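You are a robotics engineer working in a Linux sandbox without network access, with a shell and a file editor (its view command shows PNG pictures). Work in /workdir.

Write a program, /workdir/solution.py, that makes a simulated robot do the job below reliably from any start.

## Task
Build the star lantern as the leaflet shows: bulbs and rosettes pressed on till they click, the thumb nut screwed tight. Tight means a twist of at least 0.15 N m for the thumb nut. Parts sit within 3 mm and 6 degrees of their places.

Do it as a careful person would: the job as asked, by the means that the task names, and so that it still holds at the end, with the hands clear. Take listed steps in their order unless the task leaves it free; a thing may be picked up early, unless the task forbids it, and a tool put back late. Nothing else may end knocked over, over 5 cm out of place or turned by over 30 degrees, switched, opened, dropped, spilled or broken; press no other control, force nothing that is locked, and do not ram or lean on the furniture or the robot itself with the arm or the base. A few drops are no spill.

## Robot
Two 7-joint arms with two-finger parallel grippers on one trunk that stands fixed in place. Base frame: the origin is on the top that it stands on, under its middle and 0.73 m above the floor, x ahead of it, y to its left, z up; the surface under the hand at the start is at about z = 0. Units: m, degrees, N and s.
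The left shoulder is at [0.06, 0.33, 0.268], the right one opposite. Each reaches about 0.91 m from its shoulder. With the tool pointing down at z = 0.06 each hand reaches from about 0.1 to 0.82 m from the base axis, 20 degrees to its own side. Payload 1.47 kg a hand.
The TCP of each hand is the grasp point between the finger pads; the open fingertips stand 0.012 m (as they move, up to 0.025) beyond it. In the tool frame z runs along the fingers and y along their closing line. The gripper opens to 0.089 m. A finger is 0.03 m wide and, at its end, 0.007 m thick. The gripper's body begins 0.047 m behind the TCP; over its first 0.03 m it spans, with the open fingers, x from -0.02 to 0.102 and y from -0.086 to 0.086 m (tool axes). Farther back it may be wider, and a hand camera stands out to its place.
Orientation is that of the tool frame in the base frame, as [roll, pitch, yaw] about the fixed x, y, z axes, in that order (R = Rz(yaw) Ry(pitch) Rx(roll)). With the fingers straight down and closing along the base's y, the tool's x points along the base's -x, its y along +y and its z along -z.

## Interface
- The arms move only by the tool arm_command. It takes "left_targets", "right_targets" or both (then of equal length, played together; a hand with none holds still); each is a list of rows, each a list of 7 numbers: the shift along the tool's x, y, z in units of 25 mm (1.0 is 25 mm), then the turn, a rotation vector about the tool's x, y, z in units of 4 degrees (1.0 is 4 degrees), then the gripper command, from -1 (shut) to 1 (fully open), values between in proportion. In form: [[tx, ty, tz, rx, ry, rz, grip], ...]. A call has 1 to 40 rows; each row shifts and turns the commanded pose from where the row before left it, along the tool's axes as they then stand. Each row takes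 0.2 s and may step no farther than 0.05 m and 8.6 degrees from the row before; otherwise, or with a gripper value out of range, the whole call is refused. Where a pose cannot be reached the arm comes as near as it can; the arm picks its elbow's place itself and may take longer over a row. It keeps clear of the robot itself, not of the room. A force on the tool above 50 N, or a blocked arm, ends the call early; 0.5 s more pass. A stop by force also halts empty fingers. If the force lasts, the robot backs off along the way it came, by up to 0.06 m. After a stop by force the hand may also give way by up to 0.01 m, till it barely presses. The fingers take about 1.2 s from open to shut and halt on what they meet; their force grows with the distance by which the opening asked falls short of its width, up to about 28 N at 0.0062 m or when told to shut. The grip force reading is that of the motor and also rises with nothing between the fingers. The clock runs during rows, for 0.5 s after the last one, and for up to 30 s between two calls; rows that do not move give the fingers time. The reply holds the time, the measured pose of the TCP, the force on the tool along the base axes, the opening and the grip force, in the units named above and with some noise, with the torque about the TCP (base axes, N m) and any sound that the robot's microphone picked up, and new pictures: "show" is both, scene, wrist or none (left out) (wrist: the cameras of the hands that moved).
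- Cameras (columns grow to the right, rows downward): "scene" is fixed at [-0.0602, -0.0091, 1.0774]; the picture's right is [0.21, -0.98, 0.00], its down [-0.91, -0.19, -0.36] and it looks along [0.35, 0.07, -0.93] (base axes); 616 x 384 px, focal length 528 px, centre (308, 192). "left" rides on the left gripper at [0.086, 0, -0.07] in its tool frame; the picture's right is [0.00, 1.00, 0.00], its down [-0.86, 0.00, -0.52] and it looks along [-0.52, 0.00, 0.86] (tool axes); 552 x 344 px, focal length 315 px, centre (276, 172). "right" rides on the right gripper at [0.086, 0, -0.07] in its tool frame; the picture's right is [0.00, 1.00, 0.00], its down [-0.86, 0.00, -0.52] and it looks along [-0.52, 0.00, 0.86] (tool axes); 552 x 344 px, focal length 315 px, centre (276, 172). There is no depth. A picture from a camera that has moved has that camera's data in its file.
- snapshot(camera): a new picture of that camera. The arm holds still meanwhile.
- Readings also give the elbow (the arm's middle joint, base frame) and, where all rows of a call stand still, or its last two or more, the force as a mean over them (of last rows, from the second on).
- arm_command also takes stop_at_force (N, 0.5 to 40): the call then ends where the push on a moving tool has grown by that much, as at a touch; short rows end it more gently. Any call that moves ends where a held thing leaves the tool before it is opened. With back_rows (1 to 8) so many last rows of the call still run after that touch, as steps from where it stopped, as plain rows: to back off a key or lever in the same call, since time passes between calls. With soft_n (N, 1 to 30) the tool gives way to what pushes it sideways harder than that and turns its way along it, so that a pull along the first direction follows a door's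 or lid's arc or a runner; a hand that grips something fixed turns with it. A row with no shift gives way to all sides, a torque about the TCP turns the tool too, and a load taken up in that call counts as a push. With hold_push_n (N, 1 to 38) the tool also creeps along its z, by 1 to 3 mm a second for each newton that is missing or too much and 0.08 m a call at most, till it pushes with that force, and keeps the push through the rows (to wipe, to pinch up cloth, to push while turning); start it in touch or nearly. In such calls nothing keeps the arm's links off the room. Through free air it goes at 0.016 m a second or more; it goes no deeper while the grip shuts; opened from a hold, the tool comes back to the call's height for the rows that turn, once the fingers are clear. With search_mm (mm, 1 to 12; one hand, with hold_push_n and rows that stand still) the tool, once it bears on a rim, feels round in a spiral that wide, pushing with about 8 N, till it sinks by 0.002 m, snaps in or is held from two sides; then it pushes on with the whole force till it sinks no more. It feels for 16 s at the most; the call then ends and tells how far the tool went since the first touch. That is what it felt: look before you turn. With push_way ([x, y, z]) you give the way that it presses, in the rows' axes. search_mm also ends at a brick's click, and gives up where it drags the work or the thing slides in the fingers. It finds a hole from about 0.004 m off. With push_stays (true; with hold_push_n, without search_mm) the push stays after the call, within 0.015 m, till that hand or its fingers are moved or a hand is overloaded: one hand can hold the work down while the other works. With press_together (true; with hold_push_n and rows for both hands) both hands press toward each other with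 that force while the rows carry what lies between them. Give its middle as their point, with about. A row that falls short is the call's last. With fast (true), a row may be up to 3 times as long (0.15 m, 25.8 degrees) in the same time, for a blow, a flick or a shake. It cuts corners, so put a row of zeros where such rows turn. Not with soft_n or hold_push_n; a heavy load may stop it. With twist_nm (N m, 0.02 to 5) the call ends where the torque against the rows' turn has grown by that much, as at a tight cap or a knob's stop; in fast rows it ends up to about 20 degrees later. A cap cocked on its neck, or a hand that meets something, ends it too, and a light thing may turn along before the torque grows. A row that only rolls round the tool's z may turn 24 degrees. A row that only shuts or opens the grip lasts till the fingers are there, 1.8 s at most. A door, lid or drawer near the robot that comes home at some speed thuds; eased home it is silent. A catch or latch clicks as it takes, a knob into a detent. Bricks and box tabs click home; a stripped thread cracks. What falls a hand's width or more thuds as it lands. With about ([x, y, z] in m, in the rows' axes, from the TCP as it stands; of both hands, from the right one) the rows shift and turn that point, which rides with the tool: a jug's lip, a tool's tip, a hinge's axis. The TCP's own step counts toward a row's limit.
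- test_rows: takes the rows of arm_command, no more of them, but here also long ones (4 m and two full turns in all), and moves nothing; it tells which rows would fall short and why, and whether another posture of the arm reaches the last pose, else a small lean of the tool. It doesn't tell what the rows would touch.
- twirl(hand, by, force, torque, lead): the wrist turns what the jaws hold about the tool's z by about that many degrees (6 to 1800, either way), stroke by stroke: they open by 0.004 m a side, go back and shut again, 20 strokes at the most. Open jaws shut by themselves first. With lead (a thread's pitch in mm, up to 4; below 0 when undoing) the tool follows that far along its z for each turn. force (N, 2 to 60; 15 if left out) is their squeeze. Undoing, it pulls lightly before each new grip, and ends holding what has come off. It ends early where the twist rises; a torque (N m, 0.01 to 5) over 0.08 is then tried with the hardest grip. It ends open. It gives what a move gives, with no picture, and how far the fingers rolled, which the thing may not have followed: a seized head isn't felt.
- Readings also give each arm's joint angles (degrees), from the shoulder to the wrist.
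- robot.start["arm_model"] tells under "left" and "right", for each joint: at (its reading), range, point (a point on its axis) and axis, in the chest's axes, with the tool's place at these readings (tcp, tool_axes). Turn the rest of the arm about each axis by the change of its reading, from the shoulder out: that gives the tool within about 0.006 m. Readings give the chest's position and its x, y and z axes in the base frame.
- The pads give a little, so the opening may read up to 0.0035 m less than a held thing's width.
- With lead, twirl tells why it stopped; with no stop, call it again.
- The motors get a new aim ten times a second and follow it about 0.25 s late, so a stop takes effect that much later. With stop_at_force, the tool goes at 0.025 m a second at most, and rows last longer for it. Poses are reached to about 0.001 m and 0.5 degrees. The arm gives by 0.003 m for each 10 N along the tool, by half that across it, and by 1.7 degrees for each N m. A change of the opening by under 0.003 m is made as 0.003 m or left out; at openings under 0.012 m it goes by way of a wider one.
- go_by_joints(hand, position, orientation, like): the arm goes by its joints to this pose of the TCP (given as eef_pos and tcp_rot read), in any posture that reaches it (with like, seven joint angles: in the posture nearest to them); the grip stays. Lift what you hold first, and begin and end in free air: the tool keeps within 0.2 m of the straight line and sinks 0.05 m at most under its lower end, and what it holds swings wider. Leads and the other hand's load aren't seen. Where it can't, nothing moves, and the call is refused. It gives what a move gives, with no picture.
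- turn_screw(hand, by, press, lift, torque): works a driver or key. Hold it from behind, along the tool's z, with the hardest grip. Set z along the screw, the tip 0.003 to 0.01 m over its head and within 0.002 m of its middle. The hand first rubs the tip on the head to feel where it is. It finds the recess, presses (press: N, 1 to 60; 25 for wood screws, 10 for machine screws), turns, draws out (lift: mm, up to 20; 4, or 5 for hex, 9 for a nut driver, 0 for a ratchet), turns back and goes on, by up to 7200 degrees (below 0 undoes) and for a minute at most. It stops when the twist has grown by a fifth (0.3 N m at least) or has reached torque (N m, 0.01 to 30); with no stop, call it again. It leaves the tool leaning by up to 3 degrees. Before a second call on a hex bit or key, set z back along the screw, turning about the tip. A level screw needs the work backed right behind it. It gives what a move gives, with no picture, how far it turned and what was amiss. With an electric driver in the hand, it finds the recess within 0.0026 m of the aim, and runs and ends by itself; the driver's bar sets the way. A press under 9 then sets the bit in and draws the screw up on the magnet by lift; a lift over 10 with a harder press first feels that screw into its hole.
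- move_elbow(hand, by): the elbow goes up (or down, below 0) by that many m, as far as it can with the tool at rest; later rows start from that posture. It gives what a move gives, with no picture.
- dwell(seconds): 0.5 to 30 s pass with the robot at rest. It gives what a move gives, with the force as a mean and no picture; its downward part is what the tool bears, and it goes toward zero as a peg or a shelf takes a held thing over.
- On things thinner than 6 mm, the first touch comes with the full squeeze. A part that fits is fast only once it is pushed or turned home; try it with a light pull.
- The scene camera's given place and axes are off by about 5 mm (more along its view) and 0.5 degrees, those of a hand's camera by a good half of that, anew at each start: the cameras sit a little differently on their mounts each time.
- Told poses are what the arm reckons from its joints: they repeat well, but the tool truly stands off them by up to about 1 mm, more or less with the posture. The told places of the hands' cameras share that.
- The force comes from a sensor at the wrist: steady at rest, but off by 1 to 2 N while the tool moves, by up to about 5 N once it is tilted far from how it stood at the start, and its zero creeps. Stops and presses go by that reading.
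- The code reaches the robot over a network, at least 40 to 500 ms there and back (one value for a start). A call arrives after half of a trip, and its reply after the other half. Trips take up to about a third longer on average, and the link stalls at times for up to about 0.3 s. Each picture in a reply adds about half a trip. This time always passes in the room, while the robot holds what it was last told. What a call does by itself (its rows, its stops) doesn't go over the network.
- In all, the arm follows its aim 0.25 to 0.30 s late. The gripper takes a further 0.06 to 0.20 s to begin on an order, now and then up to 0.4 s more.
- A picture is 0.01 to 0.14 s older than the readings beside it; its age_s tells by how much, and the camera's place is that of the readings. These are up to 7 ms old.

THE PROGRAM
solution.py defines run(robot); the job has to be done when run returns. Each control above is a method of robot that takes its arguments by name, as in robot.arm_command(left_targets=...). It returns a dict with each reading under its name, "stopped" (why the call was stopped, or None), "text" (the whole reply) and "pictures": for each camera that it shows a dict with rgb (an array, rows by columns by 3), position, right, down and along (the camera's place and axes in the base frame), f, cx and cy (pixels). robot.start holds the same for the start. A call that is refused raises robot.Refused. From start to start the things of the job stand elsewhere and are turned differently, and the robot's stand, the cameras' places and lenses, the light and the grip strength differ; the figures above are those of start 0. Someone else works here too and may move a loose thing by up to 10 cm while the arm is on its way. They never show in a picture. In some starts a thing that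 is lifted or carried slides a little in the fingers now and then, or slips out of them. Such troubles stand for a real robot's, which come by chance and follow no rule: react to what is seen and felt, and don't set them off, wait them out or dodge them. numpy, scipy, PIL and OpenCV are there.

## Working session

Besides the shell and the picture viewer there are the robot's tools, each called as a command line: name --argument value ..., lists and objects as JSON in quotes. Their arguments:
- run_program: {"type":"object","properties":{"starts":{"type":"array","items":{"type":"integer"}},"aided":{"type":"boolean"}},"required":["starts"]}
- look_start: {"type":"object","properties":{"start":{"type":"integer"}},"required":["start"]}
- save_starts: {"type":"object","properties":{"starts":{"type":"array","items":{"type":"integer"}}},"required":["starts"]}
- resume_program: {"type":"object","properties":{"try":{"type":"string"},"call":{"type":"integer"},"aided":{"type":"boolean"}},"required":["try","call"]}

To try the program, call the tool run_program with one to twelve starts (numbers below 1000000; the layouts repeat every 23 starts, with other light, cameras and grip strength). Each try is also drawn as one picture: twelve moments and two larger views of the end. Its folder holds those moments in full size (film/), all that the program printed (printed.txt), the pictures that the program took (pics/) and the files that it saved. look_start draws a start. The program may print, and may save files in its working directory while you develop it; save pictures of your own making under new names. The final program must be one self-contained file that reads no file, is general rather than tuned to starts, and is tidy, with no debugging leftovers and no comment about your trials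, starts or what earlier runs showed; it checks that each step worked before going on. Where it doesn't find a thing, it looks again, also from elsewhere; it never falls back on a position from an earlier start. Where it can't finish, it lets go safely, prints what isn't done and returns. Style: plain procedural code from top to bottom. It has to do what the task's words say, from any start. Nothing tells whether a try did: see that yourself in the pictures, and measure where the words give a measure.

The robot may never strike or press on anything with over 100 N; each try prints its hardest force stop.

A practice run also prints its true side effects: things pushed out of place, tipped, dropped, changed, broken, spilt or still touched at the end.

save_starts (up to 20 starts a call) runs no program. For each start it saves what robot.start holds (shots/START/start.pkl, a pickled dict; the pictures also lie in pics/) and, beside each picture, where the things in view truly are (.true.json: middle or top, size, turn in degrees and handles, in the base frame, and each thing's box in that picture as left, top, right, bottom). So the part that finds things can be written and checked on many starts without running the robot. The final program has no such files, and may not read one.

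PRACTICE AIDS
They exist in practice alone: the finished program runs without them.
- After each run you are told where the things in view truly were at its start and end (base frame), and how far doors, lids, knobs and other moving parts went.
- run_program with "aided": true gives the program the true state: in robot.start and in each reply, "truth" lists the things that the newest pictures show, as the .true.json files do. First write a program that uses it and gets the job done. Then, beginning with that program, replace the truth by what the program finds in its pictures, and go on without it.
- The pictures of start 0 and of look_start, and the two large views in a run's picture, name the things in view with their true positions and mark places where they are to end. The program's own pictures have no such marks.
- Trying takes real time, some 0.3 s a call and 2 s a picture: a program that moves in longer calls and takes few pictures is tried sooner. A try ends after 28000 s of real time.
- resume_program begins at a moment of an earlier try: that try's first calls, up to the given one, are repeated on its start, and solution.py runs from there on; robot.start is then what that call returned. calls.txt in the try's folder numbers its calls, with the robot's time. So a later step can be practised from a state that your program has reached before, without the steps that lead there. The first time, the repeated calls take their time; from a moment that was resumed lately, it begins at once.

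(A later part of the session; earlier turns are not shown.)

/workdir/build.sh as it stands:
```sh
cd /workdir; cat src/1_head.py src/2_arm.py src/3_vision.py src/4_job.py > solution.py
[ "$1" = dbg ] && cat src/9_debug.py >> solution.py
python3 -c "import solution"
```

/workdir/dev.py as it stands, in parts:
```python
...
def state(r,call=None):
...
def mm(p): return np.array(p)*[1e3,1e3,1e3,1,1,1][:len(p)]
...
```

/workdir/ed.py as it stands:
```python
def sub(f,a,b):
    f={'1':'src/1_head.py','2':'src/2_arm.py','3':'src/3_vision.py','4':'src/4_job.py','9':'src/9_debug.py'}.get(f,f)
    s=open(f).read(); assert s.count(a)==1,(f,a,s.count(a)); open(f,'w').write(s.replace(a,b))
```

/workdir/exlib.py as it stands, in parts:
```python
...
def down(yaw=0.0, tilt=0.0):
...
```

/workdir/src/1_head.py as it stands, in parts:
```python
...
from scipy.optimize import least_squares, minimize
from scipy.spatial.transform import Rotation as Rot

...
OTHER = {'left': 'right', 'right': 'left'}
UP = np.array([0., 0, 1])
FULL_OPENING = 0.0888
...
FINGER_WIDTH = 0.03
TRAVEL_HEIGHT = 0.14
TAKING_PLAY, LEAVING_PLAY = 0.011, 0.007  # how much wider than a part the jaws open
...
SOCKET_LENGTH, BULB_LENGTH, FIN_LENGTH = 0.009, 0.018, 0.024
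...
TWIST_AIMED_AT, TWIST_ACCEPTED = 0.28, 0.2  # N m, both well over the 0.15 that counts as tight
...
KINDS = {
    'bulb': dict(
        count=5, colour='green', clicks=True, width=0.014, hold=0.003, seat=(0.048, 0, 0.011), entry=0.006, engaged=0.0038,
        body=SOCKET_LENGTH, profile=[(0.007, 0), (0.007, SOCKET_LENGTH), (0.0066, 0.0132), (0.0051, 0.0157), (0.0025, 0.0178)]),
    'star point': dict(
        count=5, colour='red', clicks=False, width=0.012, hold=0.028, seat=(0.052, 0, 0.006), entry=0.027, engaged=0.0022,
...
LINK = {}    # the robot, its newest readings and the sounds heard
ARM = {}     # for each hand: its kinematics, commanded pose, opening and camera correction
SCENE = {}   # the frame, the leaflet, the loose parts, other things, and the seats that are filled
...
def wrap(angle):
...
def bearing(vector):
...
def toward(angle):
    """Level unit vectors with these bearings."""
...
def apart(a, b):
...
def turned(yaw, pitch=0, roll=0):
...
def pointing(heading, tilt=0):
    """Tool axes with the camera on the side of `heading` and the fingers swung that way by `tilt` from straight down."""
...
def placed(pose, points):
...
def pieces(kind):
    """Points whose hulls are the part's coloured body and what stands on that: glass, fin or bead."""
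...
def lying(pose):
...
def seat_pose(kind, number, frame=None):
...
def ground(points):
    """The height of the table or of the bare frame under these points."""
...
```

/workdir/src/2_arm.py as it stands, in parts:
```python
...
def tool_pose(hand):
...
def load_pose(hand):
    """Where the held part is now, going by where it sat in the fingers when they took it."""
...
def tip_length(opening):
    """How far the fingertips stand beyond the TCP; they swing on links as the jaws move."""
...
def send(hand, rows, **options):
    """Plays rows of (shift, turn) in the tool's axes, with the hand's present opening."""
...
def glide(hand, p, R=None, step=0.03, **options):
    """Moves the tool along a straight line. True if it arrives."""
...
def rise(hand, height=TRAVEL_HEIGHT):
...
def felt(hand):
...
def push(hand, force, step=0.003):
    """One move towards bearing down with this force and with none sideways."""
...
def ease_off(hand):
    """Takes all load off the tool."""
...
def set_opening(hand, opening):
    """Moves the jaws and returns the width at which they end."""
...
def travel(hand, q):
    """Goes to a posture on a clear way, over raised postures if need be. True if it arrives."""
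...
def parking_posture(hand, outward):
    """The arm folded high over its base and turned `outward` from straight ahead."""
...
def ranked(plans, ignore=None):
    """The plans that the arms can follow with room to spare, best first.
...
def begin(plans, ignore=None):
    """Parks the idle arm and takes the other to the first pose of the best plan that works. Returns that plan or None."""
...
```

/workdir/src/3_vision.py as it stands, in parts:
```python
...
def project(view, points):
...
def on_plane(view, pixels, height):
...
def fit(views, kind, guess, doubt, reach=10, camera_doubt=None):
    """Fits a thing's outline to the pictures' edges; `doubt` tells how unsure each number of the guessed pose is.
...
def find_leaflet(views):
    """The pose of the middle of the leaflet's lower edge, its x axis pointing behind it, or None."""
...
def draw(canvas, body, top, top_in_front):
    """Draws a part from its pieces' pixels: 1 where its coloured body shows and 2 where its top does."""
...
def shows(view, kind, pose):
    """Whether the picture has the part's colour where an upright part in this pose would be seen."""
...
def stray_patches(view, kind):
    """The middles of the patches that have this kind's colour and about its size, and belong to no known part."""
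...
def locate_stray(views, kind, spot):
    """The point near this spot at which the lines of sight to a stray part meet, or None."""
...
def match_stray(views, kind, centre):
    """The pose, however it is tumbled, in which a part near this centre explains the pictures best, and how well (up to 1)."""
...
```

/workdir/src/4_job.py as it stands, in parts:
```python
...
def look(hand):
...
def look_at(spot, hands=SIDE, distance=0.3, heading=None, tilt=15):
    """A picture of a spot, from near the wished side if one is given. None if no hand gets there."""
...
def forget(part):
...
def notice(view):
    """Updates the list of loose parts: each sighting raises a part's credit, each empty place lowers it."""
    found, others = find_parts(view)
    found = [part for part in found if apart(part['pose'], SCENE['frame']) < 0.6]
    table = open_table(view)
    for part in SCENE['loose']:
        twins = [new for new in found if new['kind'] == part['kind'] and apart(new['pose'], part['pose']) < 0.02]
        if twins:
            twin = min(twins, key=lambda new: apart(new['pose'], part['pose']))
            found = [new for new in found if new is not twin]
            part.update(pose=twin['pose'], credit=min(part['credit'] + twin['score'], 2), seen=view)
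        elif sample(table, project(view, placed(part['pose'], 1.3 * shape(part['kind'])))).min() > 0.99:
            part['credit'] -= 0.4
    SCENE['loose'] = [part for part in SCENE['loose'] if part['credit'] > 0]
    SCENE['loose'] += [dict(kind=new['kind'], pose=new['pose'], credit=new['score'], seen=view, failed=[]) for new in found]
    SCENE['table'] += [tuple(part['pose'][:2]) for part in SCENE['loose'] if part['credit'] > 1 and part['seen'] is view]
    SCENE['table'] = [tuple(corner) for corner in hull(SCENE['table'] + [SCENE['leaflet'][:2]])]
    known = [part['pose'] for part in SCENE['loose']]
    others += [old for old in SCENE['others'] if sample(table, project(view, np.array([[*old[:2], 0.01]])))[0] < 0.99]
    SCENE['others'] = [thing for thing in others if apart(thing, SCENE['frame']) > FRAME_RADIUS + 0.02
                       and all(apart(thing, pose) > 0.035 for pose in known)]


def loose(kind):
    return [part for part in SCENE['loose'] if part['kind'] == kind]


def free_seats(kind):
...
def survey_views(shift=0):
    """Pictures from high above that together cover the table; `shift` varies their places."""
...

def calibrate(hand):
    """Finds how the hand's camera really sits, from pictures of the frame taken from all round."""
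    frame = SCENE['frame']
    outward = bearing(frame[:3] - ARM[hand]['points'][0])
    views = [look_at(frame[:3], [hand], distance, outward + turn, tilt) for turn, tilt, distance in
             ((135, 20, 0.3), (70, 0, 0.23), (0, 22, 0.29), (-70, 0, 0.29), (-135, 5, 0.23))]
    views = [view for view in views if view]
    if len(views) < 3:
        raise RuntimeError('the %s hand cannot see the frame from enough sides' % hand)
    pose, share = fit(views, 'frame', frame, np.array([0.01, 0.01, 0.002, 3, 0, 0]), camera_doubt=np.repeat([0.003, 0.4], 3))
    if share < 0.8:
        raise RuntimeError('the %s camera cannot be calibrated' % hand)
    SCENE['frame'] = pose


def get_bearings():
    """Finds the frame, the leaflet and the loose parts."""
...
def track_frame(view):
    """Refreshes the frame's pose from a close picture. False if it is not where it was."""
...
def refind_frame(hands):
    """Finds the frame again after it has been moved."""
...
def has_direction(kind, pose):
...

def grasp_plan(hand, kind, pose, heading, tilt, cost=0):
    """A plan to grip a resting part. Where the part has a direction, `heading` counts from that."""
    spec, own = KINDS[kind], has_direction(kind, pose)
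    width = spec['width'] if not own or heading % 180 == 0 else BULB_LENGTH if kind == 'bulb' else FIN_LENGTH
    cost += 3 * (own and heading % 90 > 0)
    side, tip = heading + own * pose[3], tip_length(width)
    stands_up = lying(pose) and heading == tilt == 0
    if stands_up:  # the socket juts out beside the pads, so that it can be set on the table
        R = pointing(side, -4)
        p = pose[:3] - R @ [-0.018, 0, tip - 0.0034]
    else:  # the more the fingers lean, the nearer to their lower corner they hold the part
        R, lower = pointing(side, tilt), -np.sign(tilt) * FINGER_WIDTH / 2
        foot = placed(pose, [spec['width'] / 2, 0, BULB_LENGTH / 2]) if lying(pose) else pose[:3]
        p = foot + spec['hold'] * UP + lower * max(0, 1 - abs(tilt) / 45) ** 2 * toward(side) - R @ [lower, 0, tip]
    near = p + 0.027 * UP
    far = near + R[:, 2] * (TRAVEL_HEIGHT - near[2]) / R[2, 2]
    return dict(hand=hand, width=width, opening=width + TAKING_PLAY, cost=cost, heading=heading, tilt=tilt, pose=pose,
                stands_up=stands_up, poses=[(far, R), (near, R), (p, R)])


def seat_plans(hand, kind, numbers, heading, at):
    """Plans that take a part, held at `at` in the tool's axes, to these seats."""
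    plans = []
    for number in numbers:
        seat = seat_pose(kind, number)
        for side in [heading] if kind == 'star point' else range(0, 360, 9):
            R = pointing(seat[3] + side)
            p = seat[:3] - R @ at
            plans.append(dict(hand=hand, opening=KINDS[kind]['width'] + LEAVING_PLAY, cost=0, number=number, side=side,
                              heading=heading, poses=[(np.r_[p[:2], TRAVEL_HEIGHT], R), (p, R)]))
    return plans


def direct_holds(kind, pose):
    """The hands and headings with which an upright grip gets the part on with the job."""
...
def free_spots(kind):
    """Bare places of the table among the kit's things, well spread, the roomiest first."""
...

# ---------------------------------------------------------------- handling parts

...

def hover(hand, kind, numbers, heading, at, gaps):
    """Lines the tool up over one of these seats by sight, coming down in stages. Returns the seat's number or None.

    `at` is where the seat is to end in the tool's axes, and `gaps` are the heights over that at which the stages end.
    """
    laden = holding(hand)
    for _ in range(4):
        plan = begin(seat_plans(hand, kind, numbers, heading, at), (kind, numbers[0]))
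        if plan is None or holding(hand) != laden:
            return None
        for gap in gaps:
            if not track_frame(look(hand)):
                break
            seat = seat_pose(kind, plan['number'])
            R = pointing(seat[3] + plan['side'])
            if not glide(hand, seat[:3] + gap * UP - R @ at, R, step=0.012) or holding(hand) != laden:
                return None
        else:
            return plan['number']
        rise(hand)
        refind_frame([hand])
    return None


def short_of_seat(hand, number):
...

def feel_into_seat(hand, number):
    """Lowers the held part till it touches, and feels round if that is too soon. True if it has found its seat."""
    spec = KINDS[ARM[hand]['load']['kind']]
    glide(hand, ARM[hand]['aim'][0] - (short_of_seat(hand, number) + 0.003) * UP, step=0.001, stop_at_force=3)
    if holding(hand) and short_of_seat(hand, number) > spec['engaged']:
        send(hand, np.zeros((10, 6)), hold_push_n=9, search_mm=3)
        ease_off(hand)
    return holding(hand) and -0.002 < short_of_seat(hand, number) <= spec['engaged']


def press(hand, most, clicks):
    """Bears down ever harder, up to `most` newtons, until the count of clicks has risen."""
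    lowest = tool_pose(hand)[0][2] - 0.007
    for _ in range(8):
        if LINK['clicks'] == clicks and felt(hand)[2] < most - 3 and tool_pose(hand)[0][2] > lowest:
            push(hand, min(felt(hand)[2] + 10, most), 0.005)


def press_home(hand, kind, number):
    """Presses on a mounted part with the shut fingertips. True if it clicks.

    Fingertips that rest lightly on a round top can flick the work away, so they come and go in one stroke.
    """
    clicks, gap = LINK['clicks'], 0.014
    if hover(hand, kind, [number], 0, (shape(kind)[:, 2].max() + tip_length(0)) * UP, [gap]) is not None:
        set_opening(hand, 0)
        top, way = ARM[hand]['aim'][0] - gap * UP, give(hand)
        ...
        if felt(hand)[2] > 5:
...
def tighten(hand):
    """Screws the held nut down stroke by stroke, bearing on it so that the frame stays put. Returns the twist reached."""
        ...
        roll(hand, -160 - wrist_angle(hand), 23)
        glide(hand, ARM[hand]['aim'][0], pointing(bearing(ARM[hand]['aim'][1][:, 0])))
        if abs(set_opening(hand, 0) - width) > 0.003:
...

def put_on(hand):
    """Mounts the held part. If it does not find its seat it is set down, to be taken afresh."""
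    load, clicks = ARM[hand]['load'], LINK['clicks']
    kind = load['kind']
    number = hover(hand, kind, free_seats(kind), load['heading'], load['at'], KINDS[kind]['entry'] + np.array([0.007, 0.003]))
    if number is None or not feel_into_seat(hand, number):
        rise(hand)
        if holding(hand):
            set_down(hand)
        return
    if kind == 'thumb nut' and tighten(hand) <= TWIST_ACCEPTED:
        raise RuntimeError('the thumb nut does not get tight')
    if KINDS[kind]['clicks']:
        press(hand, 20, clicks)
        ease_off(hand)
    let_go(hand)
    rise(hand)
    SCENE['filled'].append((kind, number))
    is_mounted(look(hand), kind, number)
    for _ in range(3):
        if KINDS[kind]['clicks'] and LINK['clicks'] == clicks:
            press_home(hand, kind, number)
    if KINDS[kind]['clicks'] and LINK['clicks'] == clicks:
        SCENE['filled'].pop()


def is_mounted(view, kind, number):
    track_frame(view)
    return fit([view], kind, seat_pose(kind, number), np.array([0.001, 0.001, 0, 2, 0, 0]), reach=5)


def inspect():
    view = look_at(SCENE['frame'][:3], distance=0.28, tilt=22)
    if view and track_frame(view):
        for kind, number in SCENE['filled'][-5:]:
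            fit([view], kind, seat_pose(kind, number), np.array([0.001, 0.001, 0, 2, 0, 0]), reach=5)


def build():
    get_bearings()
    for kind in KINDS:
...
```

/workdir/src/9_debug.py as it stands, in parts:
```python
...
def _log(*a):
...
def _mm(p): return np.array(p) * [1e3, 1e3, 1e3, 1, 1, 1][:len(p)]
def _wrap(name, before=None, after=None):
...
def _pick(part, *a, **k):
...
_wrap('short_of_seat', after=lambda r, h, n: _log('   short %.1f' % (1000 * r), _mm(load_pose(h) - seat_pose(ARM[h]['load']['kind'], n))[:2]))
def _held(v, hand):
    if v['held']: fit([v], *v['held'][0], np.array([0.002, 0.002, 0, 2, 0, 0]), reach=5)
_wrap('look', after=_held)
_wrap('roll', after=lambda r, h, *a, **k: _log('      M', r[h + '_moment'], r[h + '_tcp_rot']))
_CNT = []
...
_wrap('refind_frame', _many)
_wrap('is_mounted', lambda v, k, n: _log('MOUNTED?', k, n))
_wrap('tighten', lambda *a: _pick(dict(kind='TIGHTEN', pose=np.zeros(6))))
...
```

View /workdir/v/a.png

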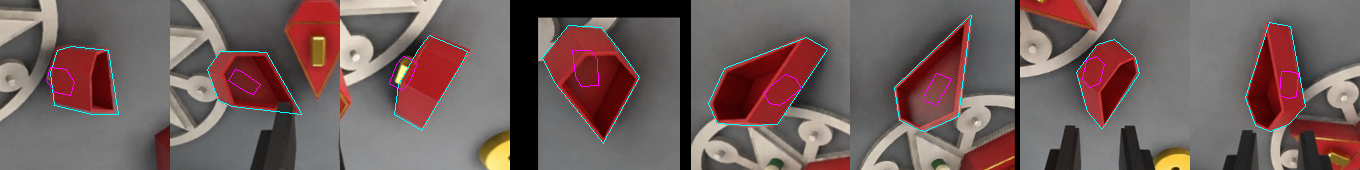

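```bash
cd /workdir && python3 - <<'E'
from ed import sub
sub('1',"from scipy.spatial.transform import Rotation as Rot","from scipy.spatial import ConvexHull\nfrom scipy.spatial.transform import Rotation as Rot")
sub('4',"""seen=view, failed=[]) for new in found]""","""seen=view, failed=[])
                       for new in found if new['sure']]""")
sub('4',"""        calibrate(hand)
    for view in views:
        notice(view)


def search(kind):
    \"\"\"Looks over the whole table, from new places each time, until a loose part of this kind shows.\"\"\"
    for shift in (0, 1, -1, 2):
        if not loose(kind):
            for view in survey_views(shift):
                notice(view)
    if not loose(kind):
        raise RuntimeError('a %s is not to be found' % kind)
""","""        calibrate(hand)
    leaflet = find_leaflet(views)
    SCENE['leaflet'] = SCENE['leaflet'] if leaflet is None else leaflet
    for view in views:
        notice(view)
""")
sub('4',"""    cost += 3 * (own and heading % 90 > 0)
""","""    cost += own * (heading % 90 > 0) * (1 + abs(wrap(4 * heading)) / 40)
""")
sub('4',"""            plans.append(dict(hand=hand, opening=KINDS[kind]['width'] + LEAVING_PLAY, cost=0, number=number, side=side,
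""","""            cost = 2 * SCENE['missed'].count((kind, number, side // 90))
            plans.append(dict(hand=hand, opening=KINDS[kind]['width'] + LEAVING_PLAY, cost=cost, number=number, side=side,
""")
s=open('src/4_job.py').read()
a=s.index("# ---------------------------------------------------------------- handling parts")
b=s.index("def hover("); c=s.index("def feel_into_seat("); d=s.index("def press(hand"); e=s.index("def put_on(")
part1='''def resting_tilts(kind, at, axes, width):
    """The tool's tilts for setting down a part that is held so, their costs, and the TCP's heights as it touches; best first.

    Upright is best, and on its side next. The fingers' corners must not touch first.
    """
    tilts = np.r_[-35:61:5, 62, 68]
    ups = toward(tilts)[:, [1, 2, 0]] * [1, 1, -1]
    points = (np.vstack(pieces(kind)) @ axes.T + at) @ ups.T
    corners = np.array([(x * FINGER_WIDTH / 2, 0, tip_length(width)) for x in (1, -1)]) @ ups.T
    lean = np.degrees(np.arccos(np.clip(ups @ axes[:, 2], -1, 1)))
    costs = np.minimum(lean / 12, 2.4 + np.abs(lean - 90) / 12 + 30 * (points.mean(0) - points.min(0)))
    costs += np.abs(tilts) / 300 + 10 * (corners.min(0) < points.min(0) + 0.0005)
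    order = np.argsort(costs)
    return tilts[order], costs[order], -points.min(0)[order]


def pinches(kind):
    """The ways in which the jaws can close on a part, as (middle, closing line, width) in the part's axes."""
    spec = KINDS[kind]
    if kind == 'star point':
        fin, (x, y) = (spec['top'] - 0.004) * UP, spec['corners'][1]
        ways = [(fin, toward(90), spec['width']), (fin, toward(0), FIN_LENGTH), ([x, 0, 0.005], toward(90), 2 * y)]
        ways += [([x, side * (y - 0.004), spec['body'] / 2], UP, spec['body']) for side in (1, -1)]
    else:
        ways = [(max(0.007, spec['body'] / 2) * UP, toward(angle), spec['width']) for angle in range(0, 180, 15)]
        ways += [(BULB_LENGTH / 2 * UP, UP, BULB_LENGTH)] * (kind == 'bulb')
    return [(middle, sign * line, width) for middle, line, width in ways for sign in (1, -1)]


def stray_plans(kind, pose, tried):
    """Plans to grip a part in any pose, on the table or on the frame. Tool axes that were `tried` cost more."""
    axes, plans = turned(*pose[3:]), []
    solids = [ConvexHull(piece).equations for piece in pieces(kind) if np.ptp(piece[:, 2]) > 0]
    for middle, line, width in pinches(kind):
        across, opening = axes @ line, width + TAKING_PLAY
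        ahead = toward(bearing(across) + 90)
        fingers = np.array([(x, side * y, tip_length(width) - z) for x in np.linspace(-0.5, 0.5, 7) * FINGER_WIDTH for side in (1, -1)
                            for y in np.linspace(width / 2 + 0.002, opening / 2 + 0.007, 3) for z in (0, 0.005, 0.015)])
        for tilt in (0, 20, -20, 35, -35, 45, 60) if abs(across[2]) < 0.75 else ():
            R = np.column_stack([ahead, across, np.cross(ahead, across)]) @ turned(0, tilt)
            choices = []
            for x, depth in [(x, depth) for x in np.linspace(-0.012, 0.012, 9) for depth in (0.001, 0.003, 0.006)]:
                p = placed(pose, middle) - R @ [x, 0, tip_length(width) - depth]
                points = p + fingers @ R.T
                outside = [((points - pose[:3]) @ axes @ solid[:, :3].T + solid[:, 3]).max(1).min() for solid in solids]
                if min(*outside, (points[:, 2] - ground(points)).min()) > -0.0002:
                    firmness = min(depth, FINGER_WIDTH / 2 - abs(x))
                    ease = resting_tilts(kind, (pose[:3] - p) @ R, R.T @ axes, width)[1][0]
                    choices.append((ease + 0.004 / firmness + 10 * abs(x), tuple(p)))
            if choices:
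                cost, p = min(choices)
                cost += abs(tilt) / 60 + 3 * abs(across[2]) + 2 * sum(abs(old[:, 1] @ across) > 0.9 for old in tried)
                plans += [dict(hand=hand, width=width, opening=opening, cost=cost, pose=pose, poses=approach(np.array(p), R)) for hand in SIDE]
    return plans


# ---------------------------------------------------------------- taking parts up and setting them down

def pick(part):
    """Looks at a loose part closely, grips it and lifts it. Returns the hand that holds it, or None."""
    kind, planned = part['kind'], part['pose']
    direct = direct_holds(kind, planned)
    plan = begin([grasp_plan(hand, kind, planned, heading, tilt, abs(tilt) / 20 + 2 * part['failed'].count((hand, heading // 45, tilt))
                             + (0 if tilt == 0 and (hand, heading) in direct else 2.5))
                  for hand in SIDE for heading in range(0, 360, 90 if kind == 'star point' else 15)
                  for tilt in (0, 20, -20, 35, -35, 50, 62)], part)
    if plan is None:
        part['failed'].append(None)
        look_again(part, SIDE)
        return None
    hand, heading, tilt = plan['hand'], plan['heading'], plan['tilt']
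    part['failed'].append((hand, heading // 45, tilt))
    views, doubt = [look(hand)], np.array([0.005, 0.005, 0.0002, 15, 0, 0])
    notice(views[0])
    pose, share = fit(views, kind, part['pose'], doubt, reach=5)
    if part['seen'] is not views[0] and share < 0.7:
        look_again(part, [hand])
        return None
    part['pose'] = pose
    plan = grasp_plan(hand, kind, pose, heading, tilt)
    if lying(pose) != lying(planned) or not ranked([plan], part):
        return None
    way_back = plan['poses'][1::-1]
    if glide(hand, *plan['poses'][1]):
        views.append(look(hand))
        pose, share = fit(views, kind, pose, doubt, reach=5)
        if share > 0.35 and grip(hand, kind, grasp_plan(hand, kind, pose, heading, tilt)):
            forget(part)
    for p, R in way_back:
        glide(hand, p, R, step=0.015)
    return hand if holding(hand) else None


def grip(hand, kind, plan):
    """Goes down the last stretch and shuts the jaws. True if they hold the part."""
    p, R = plan['poses'][-1]
    glide(hand, p, R, step=0.004, stop_at_force=4)
    if np.linalg.norm(tool_pose(hand)[0] - p) > 0.004:
        return False
    if LINK['reply']['stopped']:
        glide(hand, tool_pose(hand)[0] + (tip_length(plan['width']) - tip_length(plan['opening']) + 0.0005) * UP)
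    width = set_opening(hand, 0)
    if not KINDS[kind]['width'] - 0.003 < width < plan['width'] + 0.003:
        set_opening(hand, plan['opening'])
        return False
    (p, R), pose = tool_pose(hand), plan['pose']
    at = (pose[:3] - p) @ R
    at[1] = (pose[:3] - plan['poses'][-1][0]) @ plan['poses'][-1][1][:, 1]  # the jaws have centred it
    ARM[hand]['load'] = dict(plan, kind=kind, width=width, at=at, axes=R.T @ turned(*pose[3:]))
    return True


def let_go(hand, play=LEAVING_PLAY):
    set_opening(hand, ARM[hand]['load']['width'] + play)
    ARM[hand]['load'] = None


def holding(hand):
    """Whether the part is still between the jaws. If it has gone, they open, and the place is noted."""
    load = ARM[hand]['load']
    if load and LINK['reply'][hand + '_width'] < KINDS[load['kind']]['width'] - 0.004:
        SCENE['lost'] = tool_pose(hand)[0] * [1, 1, 0]
        let_go(hand)
    return ARM[hand]['load'] is not None


def set_down(hand):
    """Sets the held part on the table, as upright as the grip allows, where a better grip can take it on."""
    load = ARM[hand]['load']
    kind = load['kind']
    tilts, costs, heights = resting_tilts(kind, load['at'], load['axes'], load['width'])
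    axes = pointing(0, tilts[0]) @ load['axes']
    upright = axes[2, 2] > 0.8
    rest = np.array([0, 0, 0, bearing(axes[:, 1]) - 90, 0, 0] if upright else [0, 0, KINDS[kind]['width'] / 2, bearing(axes[:, 2]), 90, 0])
    own, direct = has_direction(kind, rest), direct_holds(kind, rest)
    for _ in range(3):
        places = [(*spot, side, 0, 0) for spot in free_spots(kind) for side in range(0, 360, 30)]
        onward = ranked([dict(grasp_plan(taker, kind, rest + place, heading, 0), place=place)
                         for place in places for taker, heading in direct if own or heading == place[3]])
        ease = {plan['place'][:3 + own]: plan['cost'] + 0.3 * (plan['hand'] != hand) for plan in reversed(onward)}
        plans = []
        for place in places:
            for i in np.flatnonzero(costs[:2] < costs[0] + 1):
                R = pointing(place[3], tilts[i])
                p = np.r_[(place[:3] - R @ load['at'])[:2], heights[i]]
                plans.append(dict(hand=hand, opening=load['width'] + TAKING_PLAY, place=place, cost=ease.get(place[:3 + own], 8) + costs[i],
                                  poses=[(np.r_[p[:2], max(TRAVEL_HEIGHT, p[2] + 0.085)], R), (p, R)]))
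        plan = begin(plans)
        if plan and holding(hand):
            p, R = plan['poses'][-1]
            if glide(hand, p + 0.012 * UP, R, step=0.02):
                glide(hand, p - 0.004 * UP, R, step=0.001, stop_at_force=2)
                let_go(hand, LEAVING_PLAY if upright else TAKING_PLAY)
                if upright or kind == 'bulb':
                    SCENE['loose'].append(dict(kind=kind, pose=rest + plan['place'], credit=3, seen=None, failed=[]))
                else:
                    SCENE['lost'] = np.array(plan['place'][:3])
            elif holding(hand):
                SCENE['others'].append((*plan['place'][:2], 0.03))
            glide(hand, *plan['poses'][0], step=0.015)
        if not holding(hand):
            return
    raise RuntimeError('there is no room to set down a %s' % kind)


# ---------------------------------------------------------------- mounting parts

'''
part2='''def feel_into_seat(hand, number):
    """Lowers the held part to just over the bottom of its seat, urging it in if it catches. True if it gets there."""
    kind = ARM[hand]['load']['kind']
    engaged = KINDS[kind]['engaged']
    goal = tool_pose(hand)[0][2] - short_of_seat(hand, number) + engaged - 0.001
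    glide(hand, np.r_[ARM[hand]['aim'][0][:2], goal], step=0.002, stop_at_force=8)
    if holding(hand) and (felt(hand)[2] > 2 or short_of_seat(hand, number) > engaged):
        for _ in range(3):
            if tool_pose(hand)[0][2] > goal - 0.0005 and felt(hand)[2] < 9:
                push(hand, 11)
        if short_of_seat(hand, number) > engaged and any(miss[0] == kind for miss in SCENE['missed']):
            send(hand, np.zeros((10, 6)), hold_push_n=9, search_mm=3)
            ease_off(hand)
        glide(hand, tool_pose(hand)[0] + 0.001 * UP)
    return holding(hand) and -0.002 < short_of_seat(hand, number) <= engaged


'''
part3='''def put_on(hand):
    """Mounts the held part. If it does not find its seat it is set down, to be taken afresh."""
    load, clicks = ARM[hand]['load'], LINK['clicks']
    kind = load['kind']
    number, side = hover(hand, kind, free_seats(kind), load['heading'], load['at'], KINDS[kind]['entry'] + np.array([0.007, 0.003]))
    seated = number is not None and feel_into_seat(hand, number)
    if seated and kind == 'rosette':
        press(hand, 20, clicks)
        ease_off(hand)
    if seated and LINK['clicks'] == clicks:
        seated = track_frame(look(hand)) and apart(load_pose(hand), seat_pose(kind, number)) < 0.004
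    if seated and kind == 'thumb nut' and tighten(hand) <= TWIST_ACCEPTED:
        let_go(hand)
        raise RuntimeError('the thumb nut does not get tight')
    if seated:
        let_go(hand)
    rise(hand)
    if seated:
        SCENE['filled'].append((kind, number))
        if not (KINDS[kind]['clicks'] and LINK['clicks'] > clicks) and not secure(hand, kind, number):
            mark_missing(kind, number)
    elif holding(hand):
        SCENE['missed'].append((kind, number, side // 90))
        set_down(hand)


def secure(hand, kind, number):
    """Looks whether a part is on its seat, and presses it home if it has to click. True if all is well."""
    view = look(hand)
    if track_frame(view) and not shows(view, kind, seat_pose(kind, number)):
        return False
    return not KINDS[kind]['clicks'] or any(press_home(presser, kind, number) for presser in (hand, hand, OTHER[hand]))


def mark_missing(kind, number):
    SCENE['filled'].remove((kind, number))
    SCENE['lost'] = seat_pose(kind, number)[:3]


def inspect(kind):
    """Looks whether all parts of this kind are on their seats."""
    view = look_at(SCENE['frame'][:3], distance=0.26, tilt=-5 if kind == 'bulb' else 22)
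    if view and track_frame(view):
        for number in range(KINDS[kind]['count']):
            if not shows(view, kind, seat_pose(kind, number)):
                mark_missing(kind, number)


# ---------------------------------------------------------------- getting fallen parts back

def rescue(kind, spot):
    """Looks at a stray part from all round and brings it to a bare place. False if no such part is at the spot."""
    SCENE['others'] = [thing for thing in SCENE['others'] if apart(thing, spot) > 0.05]
    tried = []
    for attempt in range(4):
        views = [look_at(np.r_[spot[:2], 0.015], distance=0.24, heading=side + 40 * attempt, tilt=-5) for side in range(0, 360, 90)]
        views = [view for view in views if view]
        spot = locate_stray(views, kind, spot)
        pose, score = (None, 0) if spot is None else match_stray(views, kind, spot)
        if score < 0.4:
            return False
        for number in free_seats(kind):
            if np.linalg.norm((pose - seat_pose(kind, number))[:3]) < 0.0035 and turned(*pose[3:])[2, 2] > 0.95:
                SCENE['filled'].append((kind, number))
                secure(views[-1]['hand'], kind, number)
                return True
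        plan = begin(stray_plans(kind, pose, tried))
        if plan is None:
            return False
        hand = plan['hand']
        tried.append(plan['poses'][0][1])
        if glide(hand, *plan['poses'][1], step=0.015):
            grip(hand, kind, plan)
        for p, R in plan['poses'][1::-1]:
            glide(hand, p, R, step=0.015)
        if holding(hand):
            rise(hand, TRAVEL_HEIGHT + 0.04)
            set_down(hand)
            return True
    return False


def search(kind):
    """Finds a missing part: first round the place where it was lost, then over the whole table from ever new places."""
    near, SCENE['lost'] = SCENE['lost'], None
    checked = []
    for shift in (None, 0, 1, -1, 2)[near is None:]:
        if shift is None:
            views = [look_at(near, distance=0.38, heading=side, tilt=22) for side in (-60, 60)]
        else:
            views, known = survey_views(shift), len(loose(kind))
            for view in views:
                notice(view)
            if len(loose(kind)) > known or len(loose(kind)) >= len(free_seats(kind)):
                return
        spots = [on_plane(view, pixel, 0.015) for view in views if view for pixel in stray_patches(view, kind)]
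        origin, reach = (near, 0.25) if shift is None else (SCENE['frame'], 0.6)
        for spot in sorted(spots, key=lambda spot: apart(spot, origin)):
            if apart(spot, origin) < reach and all(apart(spot, old) > 0.03 for old in checked):
                checked.append(spot)
                if rescue(kind, spot):
                    return
    if not loose(kind):
        raise RuntimeError('a %s is not to be found or not to be reached' % kind)


# ---------------------------------------------------------------- the job

def take_next_step(kind):
    """Brings one part of this kind a step nearer to its seat."""
    if SCENE['lost'] is not None or not loose(kind):
        search(kind)
        return
    part = min(loose(kind), key=lambda part: (len(part['failed']), lying(part['pose']), -part['credit']))
    if len(part['failed']) >= 4:
        forget(part)
        SCENE['lost'] = part['pose'][:3]
        return
    hand = pick(part)
    if hand and (lying(ARM[hand]['load']['pose']) or ARM[hand]['load']['tilt']):
        set_down(hand)
    elif hand:
        put_on(hand)


def build():
    get_bearings()
    for kind in KINDS:
        for _ in range(15 + 6 * KINDS[kind]['count']):
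            take_next_step(kind)
            if not free_seats(kind):
                inspect(kind)
            if not free_seats(kind):
                break
        else:
            raise RuntimeError('a %s will not go on' % kind)


def withdraw(hand):
    """Puts down whatever the hand still holds and parks the arm."""
    try:
        rise(hand)
        if holding(hand):
            set_down(hand)
    except (RuntimeError, LINK['robot'].Refused):
        glide(hand, ARM[hand]['aim'][0] * [1, 1, 0], step=0.005, stop_at_force=3)
        set_opening(hand, LINK['reply'][hand + '_width'] + LEAVING_PLAY)
        rise(hand)
    travel(hand, parking_posture(hand, 55))


def run(robot):
    start = robot.start
    LINK.update(robot=robot, reply=start, clicks=0)
    SCENE.update(frame=None, leaflet=None, loose=[], others=[], filled=[], missed=[], lost=None, table=[(0.06, 0.33), (0.06, -0.33)])
    for hand in SIDE:
        model, chest = start['arm_model'][hand], np.array(start['chest position'])
        ARM[hand] = {'at': np.array(model['at']), 'range': np.array(model['range']), 'points': model['point'] + chest,
                     'axes': np.array(model['axis']), 'tcp': model['tcp'] + chest, 'tool axes': np.array(model['tool_axes']).T,
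                     'aim': tool_pose(hand), 'opening': FULL_OPENING, 'camera fix': np.zeros(6), 'load': None}
    try:
        build()
        print('The lantern is built.')
    except (RuntimeError, robot.Refused) as trouble:
        missing = ['%s (%d)' % (kind, len(free_seats(kind))) for kind in KINDS if free_seats(kind)]
        print('Not finished: %s. Not mounted: %s.' % (trouble, ', '.join(missing)))
    for hand in sorted(SIDE, key=lambda hand: tool_pose(hand)[0][2]):
        withdraw(hand)
'''
s=s[:a].rstrip('\n')+'\n\n\n'+part1+s[b:c]+part2+s[d:e]+part3
open('src/4_job.py','w').write(s)
sub('4',"""    near = p + 0.027 * UP
    far = near + R[:, 2] * (TRAVEL_HEIGHT - near[2]) / R[2, 2]
    return dict(hand=hand, width=width, opening=width + TAKING_PLAY, cost=cost, heading=heading, tilt=tilt, pose=pose,
                stands_up=stands_up, poses=[(far, R), (near, R), (p, R)])
""","""    return dict(hand=hand, width=width, opening=width + TAKING_PLAY, cost=cost, heading=heading, tilt=tilt, pose=pose, poses=approach(p, R))
""")
sub('4',"""    stands_up = lying(pose) and heading == tilt == 0
    if stands_up:  # the socket juts out beside the pads, so that it can be set on the table
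""","""    if lying(pose) and heading == tilt == 0:  # the socket juts out beside the pads, so that the bulb can be stood on it
""")
sub('4',"""def grasp_plan(""",'''def approach(p, R):
    """The poses that lead to a grip: along the fingers to just over it, then straight down."""
    near = p + 0.027 * UP
    far = near - R[:, 2] * max(TRAVEL_HEIGHT - near[2], 0.02) / max(-R[2, 2], 0.4)
    return [(far, R), (near, R), (p, R)]


def grasp_plan(''')
sub('4',"""def loose(kind):""",'''def look_again(part, hands):
    """Takes a wider look round a loose part's place, and forgets the part if it is not there."""
    view = look_at(part['pose'][:3], hands, 0.36, tilt=25)
    if view:
        notice(view)
        if part['seen'] is not view:
            forget(part)


def loose(kind):''')
sub('4',"""Returns the seat's number or None.

""","""Returns the seat's number, or None, and the side.

""")
sub('4',"""        if plan is None or holding(hand) != laden:
            return None
""","""        if holding(hand) != laden or plan is None:
            return None, 0
""")
sub('4',"""or holding(hand) != laden:
                return None
        else:
            return plan['number']
        rise(hand)
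        refind_frame([hand])
    return None
""","""or holding(hand) != laden:
                SCENE['missed'].append((kind, plan['number'], plan['side'] // 90))
                return None, 0
        else:
            return plan['number'], plan['side']
        rise(hand)
        refind_frame([hand])
    return None, 0
""")
sub('4',"* UP, [gap]) is not None:","* UP, [gap])[0] is not None:")
sub('4',"""        ease_off(hand)
        if twist > TWIST_ACCEPTED:""","""        height = tool_pose(hand)[0][2]
        ease_off(hand)
        if twist > TWIST_ACCEPTED:""")
sub('4',"glide(hand, ARM[hand]['aim'][0], pointing(bearing(ARM[hand]['aim'][1][:, 0])))","glide(hand, np.r_[ARM[hand]['aim'][0][:2], height], pointing(bearing(ARM[hand]['aim'][1][:, 0])))")
sub('9',"_wrap('is_mounted', lambda v, k, n: _log('MOUNTED?', k, n))","""def _shows(r, view, kind, pose):
    e = (draw(np.zeros_like(view['free']), *[project(view, placed(pose, piece)) for piece in pieces(kind)], kind == 'bulb') == 1) * view['free']
    _log('   shows', kind, view['id'], r, '%.2f' % (np.sum(e * view[KINDS[kind]['colour']]) / max(e.sum(), 1)), int(e.sum()))
_wrap('shows', after=_shows)
_wrap('match_stray', after=lambda r, vs, k, c: _log('  STRAY', k, [v['id'] for v in vs], _mm(c), _mm(r[0]), 'lean %.0f score %.2f' % (np.degrees(np.arccos(turned(*r[0][3:])[2, 2])), r[1])))
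_wrap('rescue', lambda k, s: _pick(dict(kind='RESCUE', pose=s)), lambda r, *a: _log('  end rescue', r))
_wrap('search', lambda k: _log('SEARCH', k, SCENE['lost']))
_wrap('secure', lambda h, k, n: _log('MOUNTED?', k, n))""")
sub('9',"""def _held(v, hand):
    if v['held']: fit([v], *v['held'][0], np.array([0.002, 0.002, 0, 2, 0, 0]), reach=5)
_wrap('look', after=_held)
""","")
E
bash build.sh dbg; cat t14.py
```

```text
from dev import *
state('006_start0',117)
for h in SIDE: ARM[h]['load']=None; ARM[h]['opening']=.02
N={'plug-in bulb':'bulb'}
def layout(s):
    T={}
    for c in ('scene','left','right'):
        for t in json.load(open(f'shots/{s}/pics/000_{c}.true.json'))['things']: T[(t['name'],tuple(t['centre']))]=t
    SCENE.update(loose=[],others=[],filled=[],table=[(0.06,0.33),(0.06,-0.33)])
    for t in T.values():
        k=N.get(t['name'],t['name']); c=np.r_[t['centre'][:2],0]
        if k=='lantern frame':
            y=t['yaw']+90; SCENE['frame']=np.r_[c-.009*toward(y),y,0,0]; SCENE['leaflet']=np.r_[c+.135*toward(y),y,0,0]
        elif k in KINDS:
            p=np.r_[c,0,0,0]
            if k=='bulb': p=np.r_[c-.009*toward(t['yaw'])+.007*UP,t['yaw'],90,0]
            if k=='star point': p=np.r_[c-.008*toward(t['yaw']),t['yaw'],0,0]
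            SCENE['loose'].append(dict(kind=k,pose=p,credit=2,seen=None,failed=[])); SCENE['table'].append(tuple(p[:2]))
def options(part):
    kind,planned=part['kind'],part['pose']; direct=direct_holds(kind,planned)
    return ranked([grasp_plan(hand, kind, planned, heading, tilt, abs(tilt) / 20 + (0 if tilt == 0 and (hand, heading) in direct else 2.5))
                  for hand in SIDE for heading in range(0, 360, 90 if has_direction(kind, planned) else 15) for tilt in (0, 20, -20, 35, -35, 50, 62)], part),direct
if __name__=='__main__':
  for s in map(int,sys.argv[1:]):
    layout(s); out=[]; t0=time.time()
    for kind in KINDS:
        for part in loose(kind):
            r,direct=options(part)
            if not r: out.append('NONE:%s%s'%(kind[:3],np.round(mm(part['pose'])[[0,1,3]]).astype(int).tolist()))
            elif r[0]['tilt'] or (r[0]['hand'],r[0]['heading']) not in direct: out.append('%s%s%d/%d:%.1f'%(kind[:1],r[0]['hand'][0].upper(),r[0]['heading'],r[0]['tilt'],r[0]['cost']))
            forget(part)
        at=(KINDS[kind]['hold']+.025)*UP
        for n in range(KINDS[kind]['count']):
            r=ranked([p for h in SIDE for hd in ((0,180) if kind=='star point' else (0,)) for p in seat_plans(h,kind,free_seats(kind),hd,at)])
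            if not r: out.append('NOSEAT:'+kind[:3]); break
            SCENE['filled'].append((kind,r[0]['number']))
            if r[0]['cost']>2.2: out.append('seat-%s%.1f'%(kind[0],r[0]['cost']))
    print(s,np.round(mm(SCENE['frame'])[[0,1,3]]).astype(int).tolist(),' '.join(out),'%.0fs'%(time.time()-t0),flush=True)
```

```bash
cd /workdir && cat > t35.py <<'E'
from dev import *
import dev
r='022_start6'; state(r); SCENE.update(missed=[],lost=None); SCENE['loose']=[p for p in SCENE['loose'] if p['kind']!='star point' or apart(p['pose'],(.314,-.134))>.05]; SCENE['others']=[]
for h in SIDE: ARM[h]['load']=None
def rest(kind,x,y,*e):
    p=np.r_[x,y,0,e]; p[2]=-placed(p,np.vstack(pieces(kind)))[:,2].min(); return p
cases=[('star point',rest('star point',.325,-.142,-144.6,16.2,136.9)),('star point',rest('star point',.3,-.2,30,20.8,90)),('star point',rest('star point',.3,-.2,30,-35.7,90)),('star point',rest('star point',.3,-.2,30,-89,0)),('star point',rest('star point',.3,-.2,30,0,0)),('star point',rest('star point',.3,-.2,30,-25,180)),
('rosette',rest('rosette',.3,-.2,30,90,0)),('rosette',rest('rosette',.3,-.2,30,159,0)),('rosette',rest('rosette',.3,-.2,30,0,0)),('bulb',rest('bulb',.3,-.2,30,90,0)),('bulb',rest('bulb',*placed(SCENE['frame'],.088*toward(17))[:2],30,90,0)),('thumb nut',rest('thumb nut',.3,-.2,30,90,0)),('thumb nut',rest('thumb nut',.3,-.2,30,155,0)),('centre disc',rest('centre disc',.3,-.2,30,180,0)),('centre disc',rest('centre disc',.3,-.2,30,90,0))]
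for k,p in cases:
    t=time.time(); pl=stray_plans(k,p,[]); rk=ranked(pl); print(k,mm(p)[2:],len(pl),len(rk),'%.1fs'%(time.time()-t),end=' ')
    if not rk: print(); continue
    b=rk[0]; P,R=b['poses'][-1]; ax=R.T@turned(*p[3:]); ti,co,he=resting_tilts(k,(p[:3]-P)@R,ax,b['width'])
    print('w %.0f cost %.1f toolz'%(1e3*b['width'],b['cost']),R[2],'-> tilt',ti[0],'%.1f lean %.0f'%(co[0],np.degrees(np.arccos(min(1,(pointing(0,ti[0])@ax)[2,2])))))
for k,p,h,t in (('bulb',cases[9][1],0,0),('bulb',cases[9][1],180,0),('bulb',cases[9][1],90,20),('bulb',cases[9][1],0,-35),('bulb',cases[9][1],60,0),('bulb',cases[9][1],180,62),('rosette',cases[8][1],0,62),('star point',cases[4][1],90,-35),('centre disc',cases[8][1],0,50)):
    b=grasp_plan('left',k,p,h,t); P,R=b['poses'][-1]; ax=R.T@turned(*p[3:]); ti,co,he=resting_tilts(k,(p[:3]-P)@R,ax,b['width']); print(k,h,t,ti[:3],co[:3],1e3*he[0],1e3*P[2])
E
python3 t35.py
```

```text
star point [  34.6 -144.6   16.2  136.9] 56 18 0.6s w 27 cost 7.0 toolz [ 0.   0.7 -0.7] -> tilt -5 3.0 lean 90
star point [19.4 30.  20.8 90. ] 62 39 0.5s w 27 cost 3.8 toolz [ 0. -0. -1.] -> tilt 0 3.0 lean 90
star point [ 29.9  30.  -35.7  90. ] 66 20 0.5s w 27 cost 4.2 toolz [ 0.  0. -1.] -> tilt 0 3.3 lean 90
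star point [ 38.  30. -89.   0.] 110 58 0.8s w 53 cost 3.1 toolz [ 0.  0. -1.] -> tilt 68 2.0 lean 21
star point [-0. 30.  0.  0.] 84 47 0.6s w 12 cost 0.9 toolz [ 0.  0. -1.] -> tilt 0 0.0 lean 0
star point [ 40.4  30.  -25.  180. ] 28 11 0.3s w 53 cost 4.8 toolz [-0.3  0.  -0.9] -> tilt 45 3.7 lean 90
rosette [19. 30. 90.  0.] 140 66 1.0s w 36 cost 2.1 toolz [-0.3  0.  -0.9] -> tilt 62 0.9 lean 8
rosette [ 17.3  30.  159.    0. ] 204 75 1.4s w 36 cost 4.1 toolz [ 0.  0. -1.] -> tilt 68 3.3 lean 91
rosette [-0. 30.  0.  0.] 336 209 1.8s w 36 cost 0.9 toolz [ 0.  0. -1.] -> tilt 0 0.0 lean 0
bulb [ 7. 30. 90.  0.] 80 53 0.9s w 14 cost 3.0 toolz [ 0.  0. -1.] -> tilt 68 2.1 lean 22
bulb [ 7. 30. 90.  0.] 8 2 0.8s w 14 cost 8.2 toolz [ 0.  0. -1.] -> tilt 68 2.1 lean 22
thumb nut [13.6 30.  90.   0. ] 92 48 0.7s w 26 cost 1.6 toolz [-0.3  0.  -0.9] -> tilt 68 0.4 lean 2
thumb nut [ 22.5  30.  155.    0. ] 280 80 1.5s w 26 cost 4.1 toolz [-0.3  0.  -0.9] -> tilt 45 3.0 lean 90
centre disc [ 12.  30. 180.   0.] 336 212 1.6s w 54 cost 5.5 toolz [-0.3 -0.  -0.9] -> tilt 68 3.6 lean 92
centre disc [27. 30. 90.  0.] 140 66 0.9s w 54 cost 2.1 toolz [-0.3  0.  -0.9] -> tilt 62 0.9 lean 8
bulb 0 0 [68 62 60] [1.7 2.2 2.4] 26.924197913908625 27.23921908846591
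bulb 180 0 [ 0  5 -5] [2.6 3.  3.1] 27.947323813705655 27.947323813705648
bulb 90 20 [ 0 -5  5] [2.6 2.6 2.6] 29.823193563922757 31.62124332922784
bulb 0 -35 [-35 -30  15] [2.7 3.2 3.4] 32.039297846802135 32.03929784680212
bulb 60 0 [ 0 -5  5] [2.6 2.8 2.8] 27.998537457595702 27.998537457595702
bulb 180 62 [-15 -10  -5] [1.1 1.5 1.9] 29.659162438015468 27.956272991029962
rosette 0 62 [62 60 68] [0.2 0.4 0.7] 27.66163020086714 27.66163020086714
star point 90 -35 [-35 -30 -25] [0.1 0.5 0.9] 57.03180232301664 57.031802323016635
centre disc 0 50 [50 45 55] [0.2 0.6 0.6] 28.69062623468525 28.690626234685247
```

```bash
cd /workdir && python3 - <<'E'
from ed import sub
sub('4',"""    costs = np.minimum(lean / 12, 2.4 + np.abs(lean - 90) / 12 + 30 * (points.mean(0) - points.min(0)))
""","""    rights_itself = 29 if kind == 'bulb' else 35
    costs = np.minimum(lean, rights_itself + np.abs(lean - 90) + 360 * (points.mean(0) - points.min(0))) / 12
""")
sub('4',"choices.append((ease + 0.004","choices.append((2 * ease + 0.004")
sub('4',"upright = axes[2, 2] > 0.8","upright = axes[2, 2] > 0.85")
sub('4',"""felt(hand)[2] < 9:
                push(hand, 11)""","""felt(hand)[2] < urge - 3:
                push(hand, urge)""")
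sub('4',"""    engaged = KINDS[kind]['engaged']
""","""    engaged, urge = KINDS[kind]['engaged'], 14 if KINDS[kind]['clicks'] else 9
""")
E
python3 t35.py | head -15; bash build.sh dbg
```

```text
star point [  34.6 -144.6   16.2  136.9] 56 18 0.6s w 27 cost 11.0 toolz [ 0.   0.7 -0.7] -> tilt -5 3.5 lean 90
star point [19.4 30.  20.8 90. ] 62 39 0.4s w 24 cost 4.8 toolz [-0.3  0.4 -0.9] -> tilt 68 0.4 lean 2
star point [ 29.9  30.  -35.7  90. ] 66 20 0.5s w 27 cost 8.5 toolz [ 0.  0. -1.] -> tilt 0 3.8 lean 90
star point [ 38.  30. -89.   0.] 110 58 0.7s w 53 cost 5.0 toolz [ 0.  0. -1.] -> tilt 68 2.0 lean 21
star point [-0. 30.  0.  0.] 84 47 0.6s w 12 cost 0.9 toolz [ 0.  0. -1.] -> tilt 0 0.0 lean 0
star point [ 40.4  30.  -25.  180. ] 28 11 0.3s w 53 cost 9.6 toolz [-0.3  0.  -0.9] -> tilt 45 4.2 lean 90
rosette [19. 30. 90.  0.] 140 66 0.9s w 36 cost 2.7 toolz [-0.3  0.  -0.9] -> tilt 68 0.4 lean 2
rosette [ 17.3  30.  159.    0. ] 204 75 1.3s w 36 cost 8.5 toolz [ 0.  0. -1.] -> tilt 68 3.8 lean 91
rosette [-0. 30.  0.  0.] 336 209 1.8s w 36 cost 0.9 toolz [ 0.  0. -1.] -> tilt 0 0.0 lean 0
bulb [ 7. 30. 90.  0.] 80 53 0.9s w 14 cost 5.1 toolz [ 0.  0. -1.] -> tilt 68 2.1 lean 22
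bulb [ 7. 30. 90.  0.] 8 2 0.7s w 14 cost 10.2 toolz [ 0.  0. -1.] -> tilt 68 2.1 lean 22
thumb nut [13.6 30.  90.   0. ] 92 48 0.7s w 26 cost 2.0 toolz [-0.3  0.  -0.9] -> tilt 68 0.4 lean 2
thumb nut [ 22.5  30.  155.    0. ] 280 79 1.4s w 26 cost 8.1 toolz [-0.3  0.  -0.9] -> tilt 45 3.5 lean 90
centre disc [ 12.  30. 180.   0.] 336 212 1.5s w 54 cost 10.2 toolz [-0.3 -0.  -0.9] -> tilt 68 4.1 lean 92
centre disc [27. 30. 90.  0.] 140 66 0.9s w 54 cost 2.7 toolz [-0.3  0.  -0.9] -> tilt 68 0.4 lean 2
```

```bash
cd /workdir && python3 - <<'E'
from ed import sub
sub('4',"choices.append((2 * ease + 0.004","choices.append((ease * (1 if kind == 'bulb' else 3) + 0.004")
E
python3 t35.py | head -4; bash build.sh dbg
```

```text
star point [  34.6 -144.6   16.2  136.9] 56 18 0.6s w 27 cost 14.6 toolz [ 0.   0.7 -0.7] -> tilt -5 3.5 lean 90
star point [19.4 30.  20.8 90. ] 62 39 0.5s w 24 cost 5.2 toolz [-0.3  0.4 -0.9] -> tilt 68 0.4 lean 2
star point [ 29.9  30.  -35.7  90. ] 66 20 0.5s w 27 cost 12.3 toolz [ 0. -0. -1.] -> tilt 55 3.7 lean 90
star point [ 38.  30. -89.   0.] 110 58 0.7s w 53 cost 7.0 toolz [ 0.  0. -1.] -> tilt 68 2.0 lean 21
```

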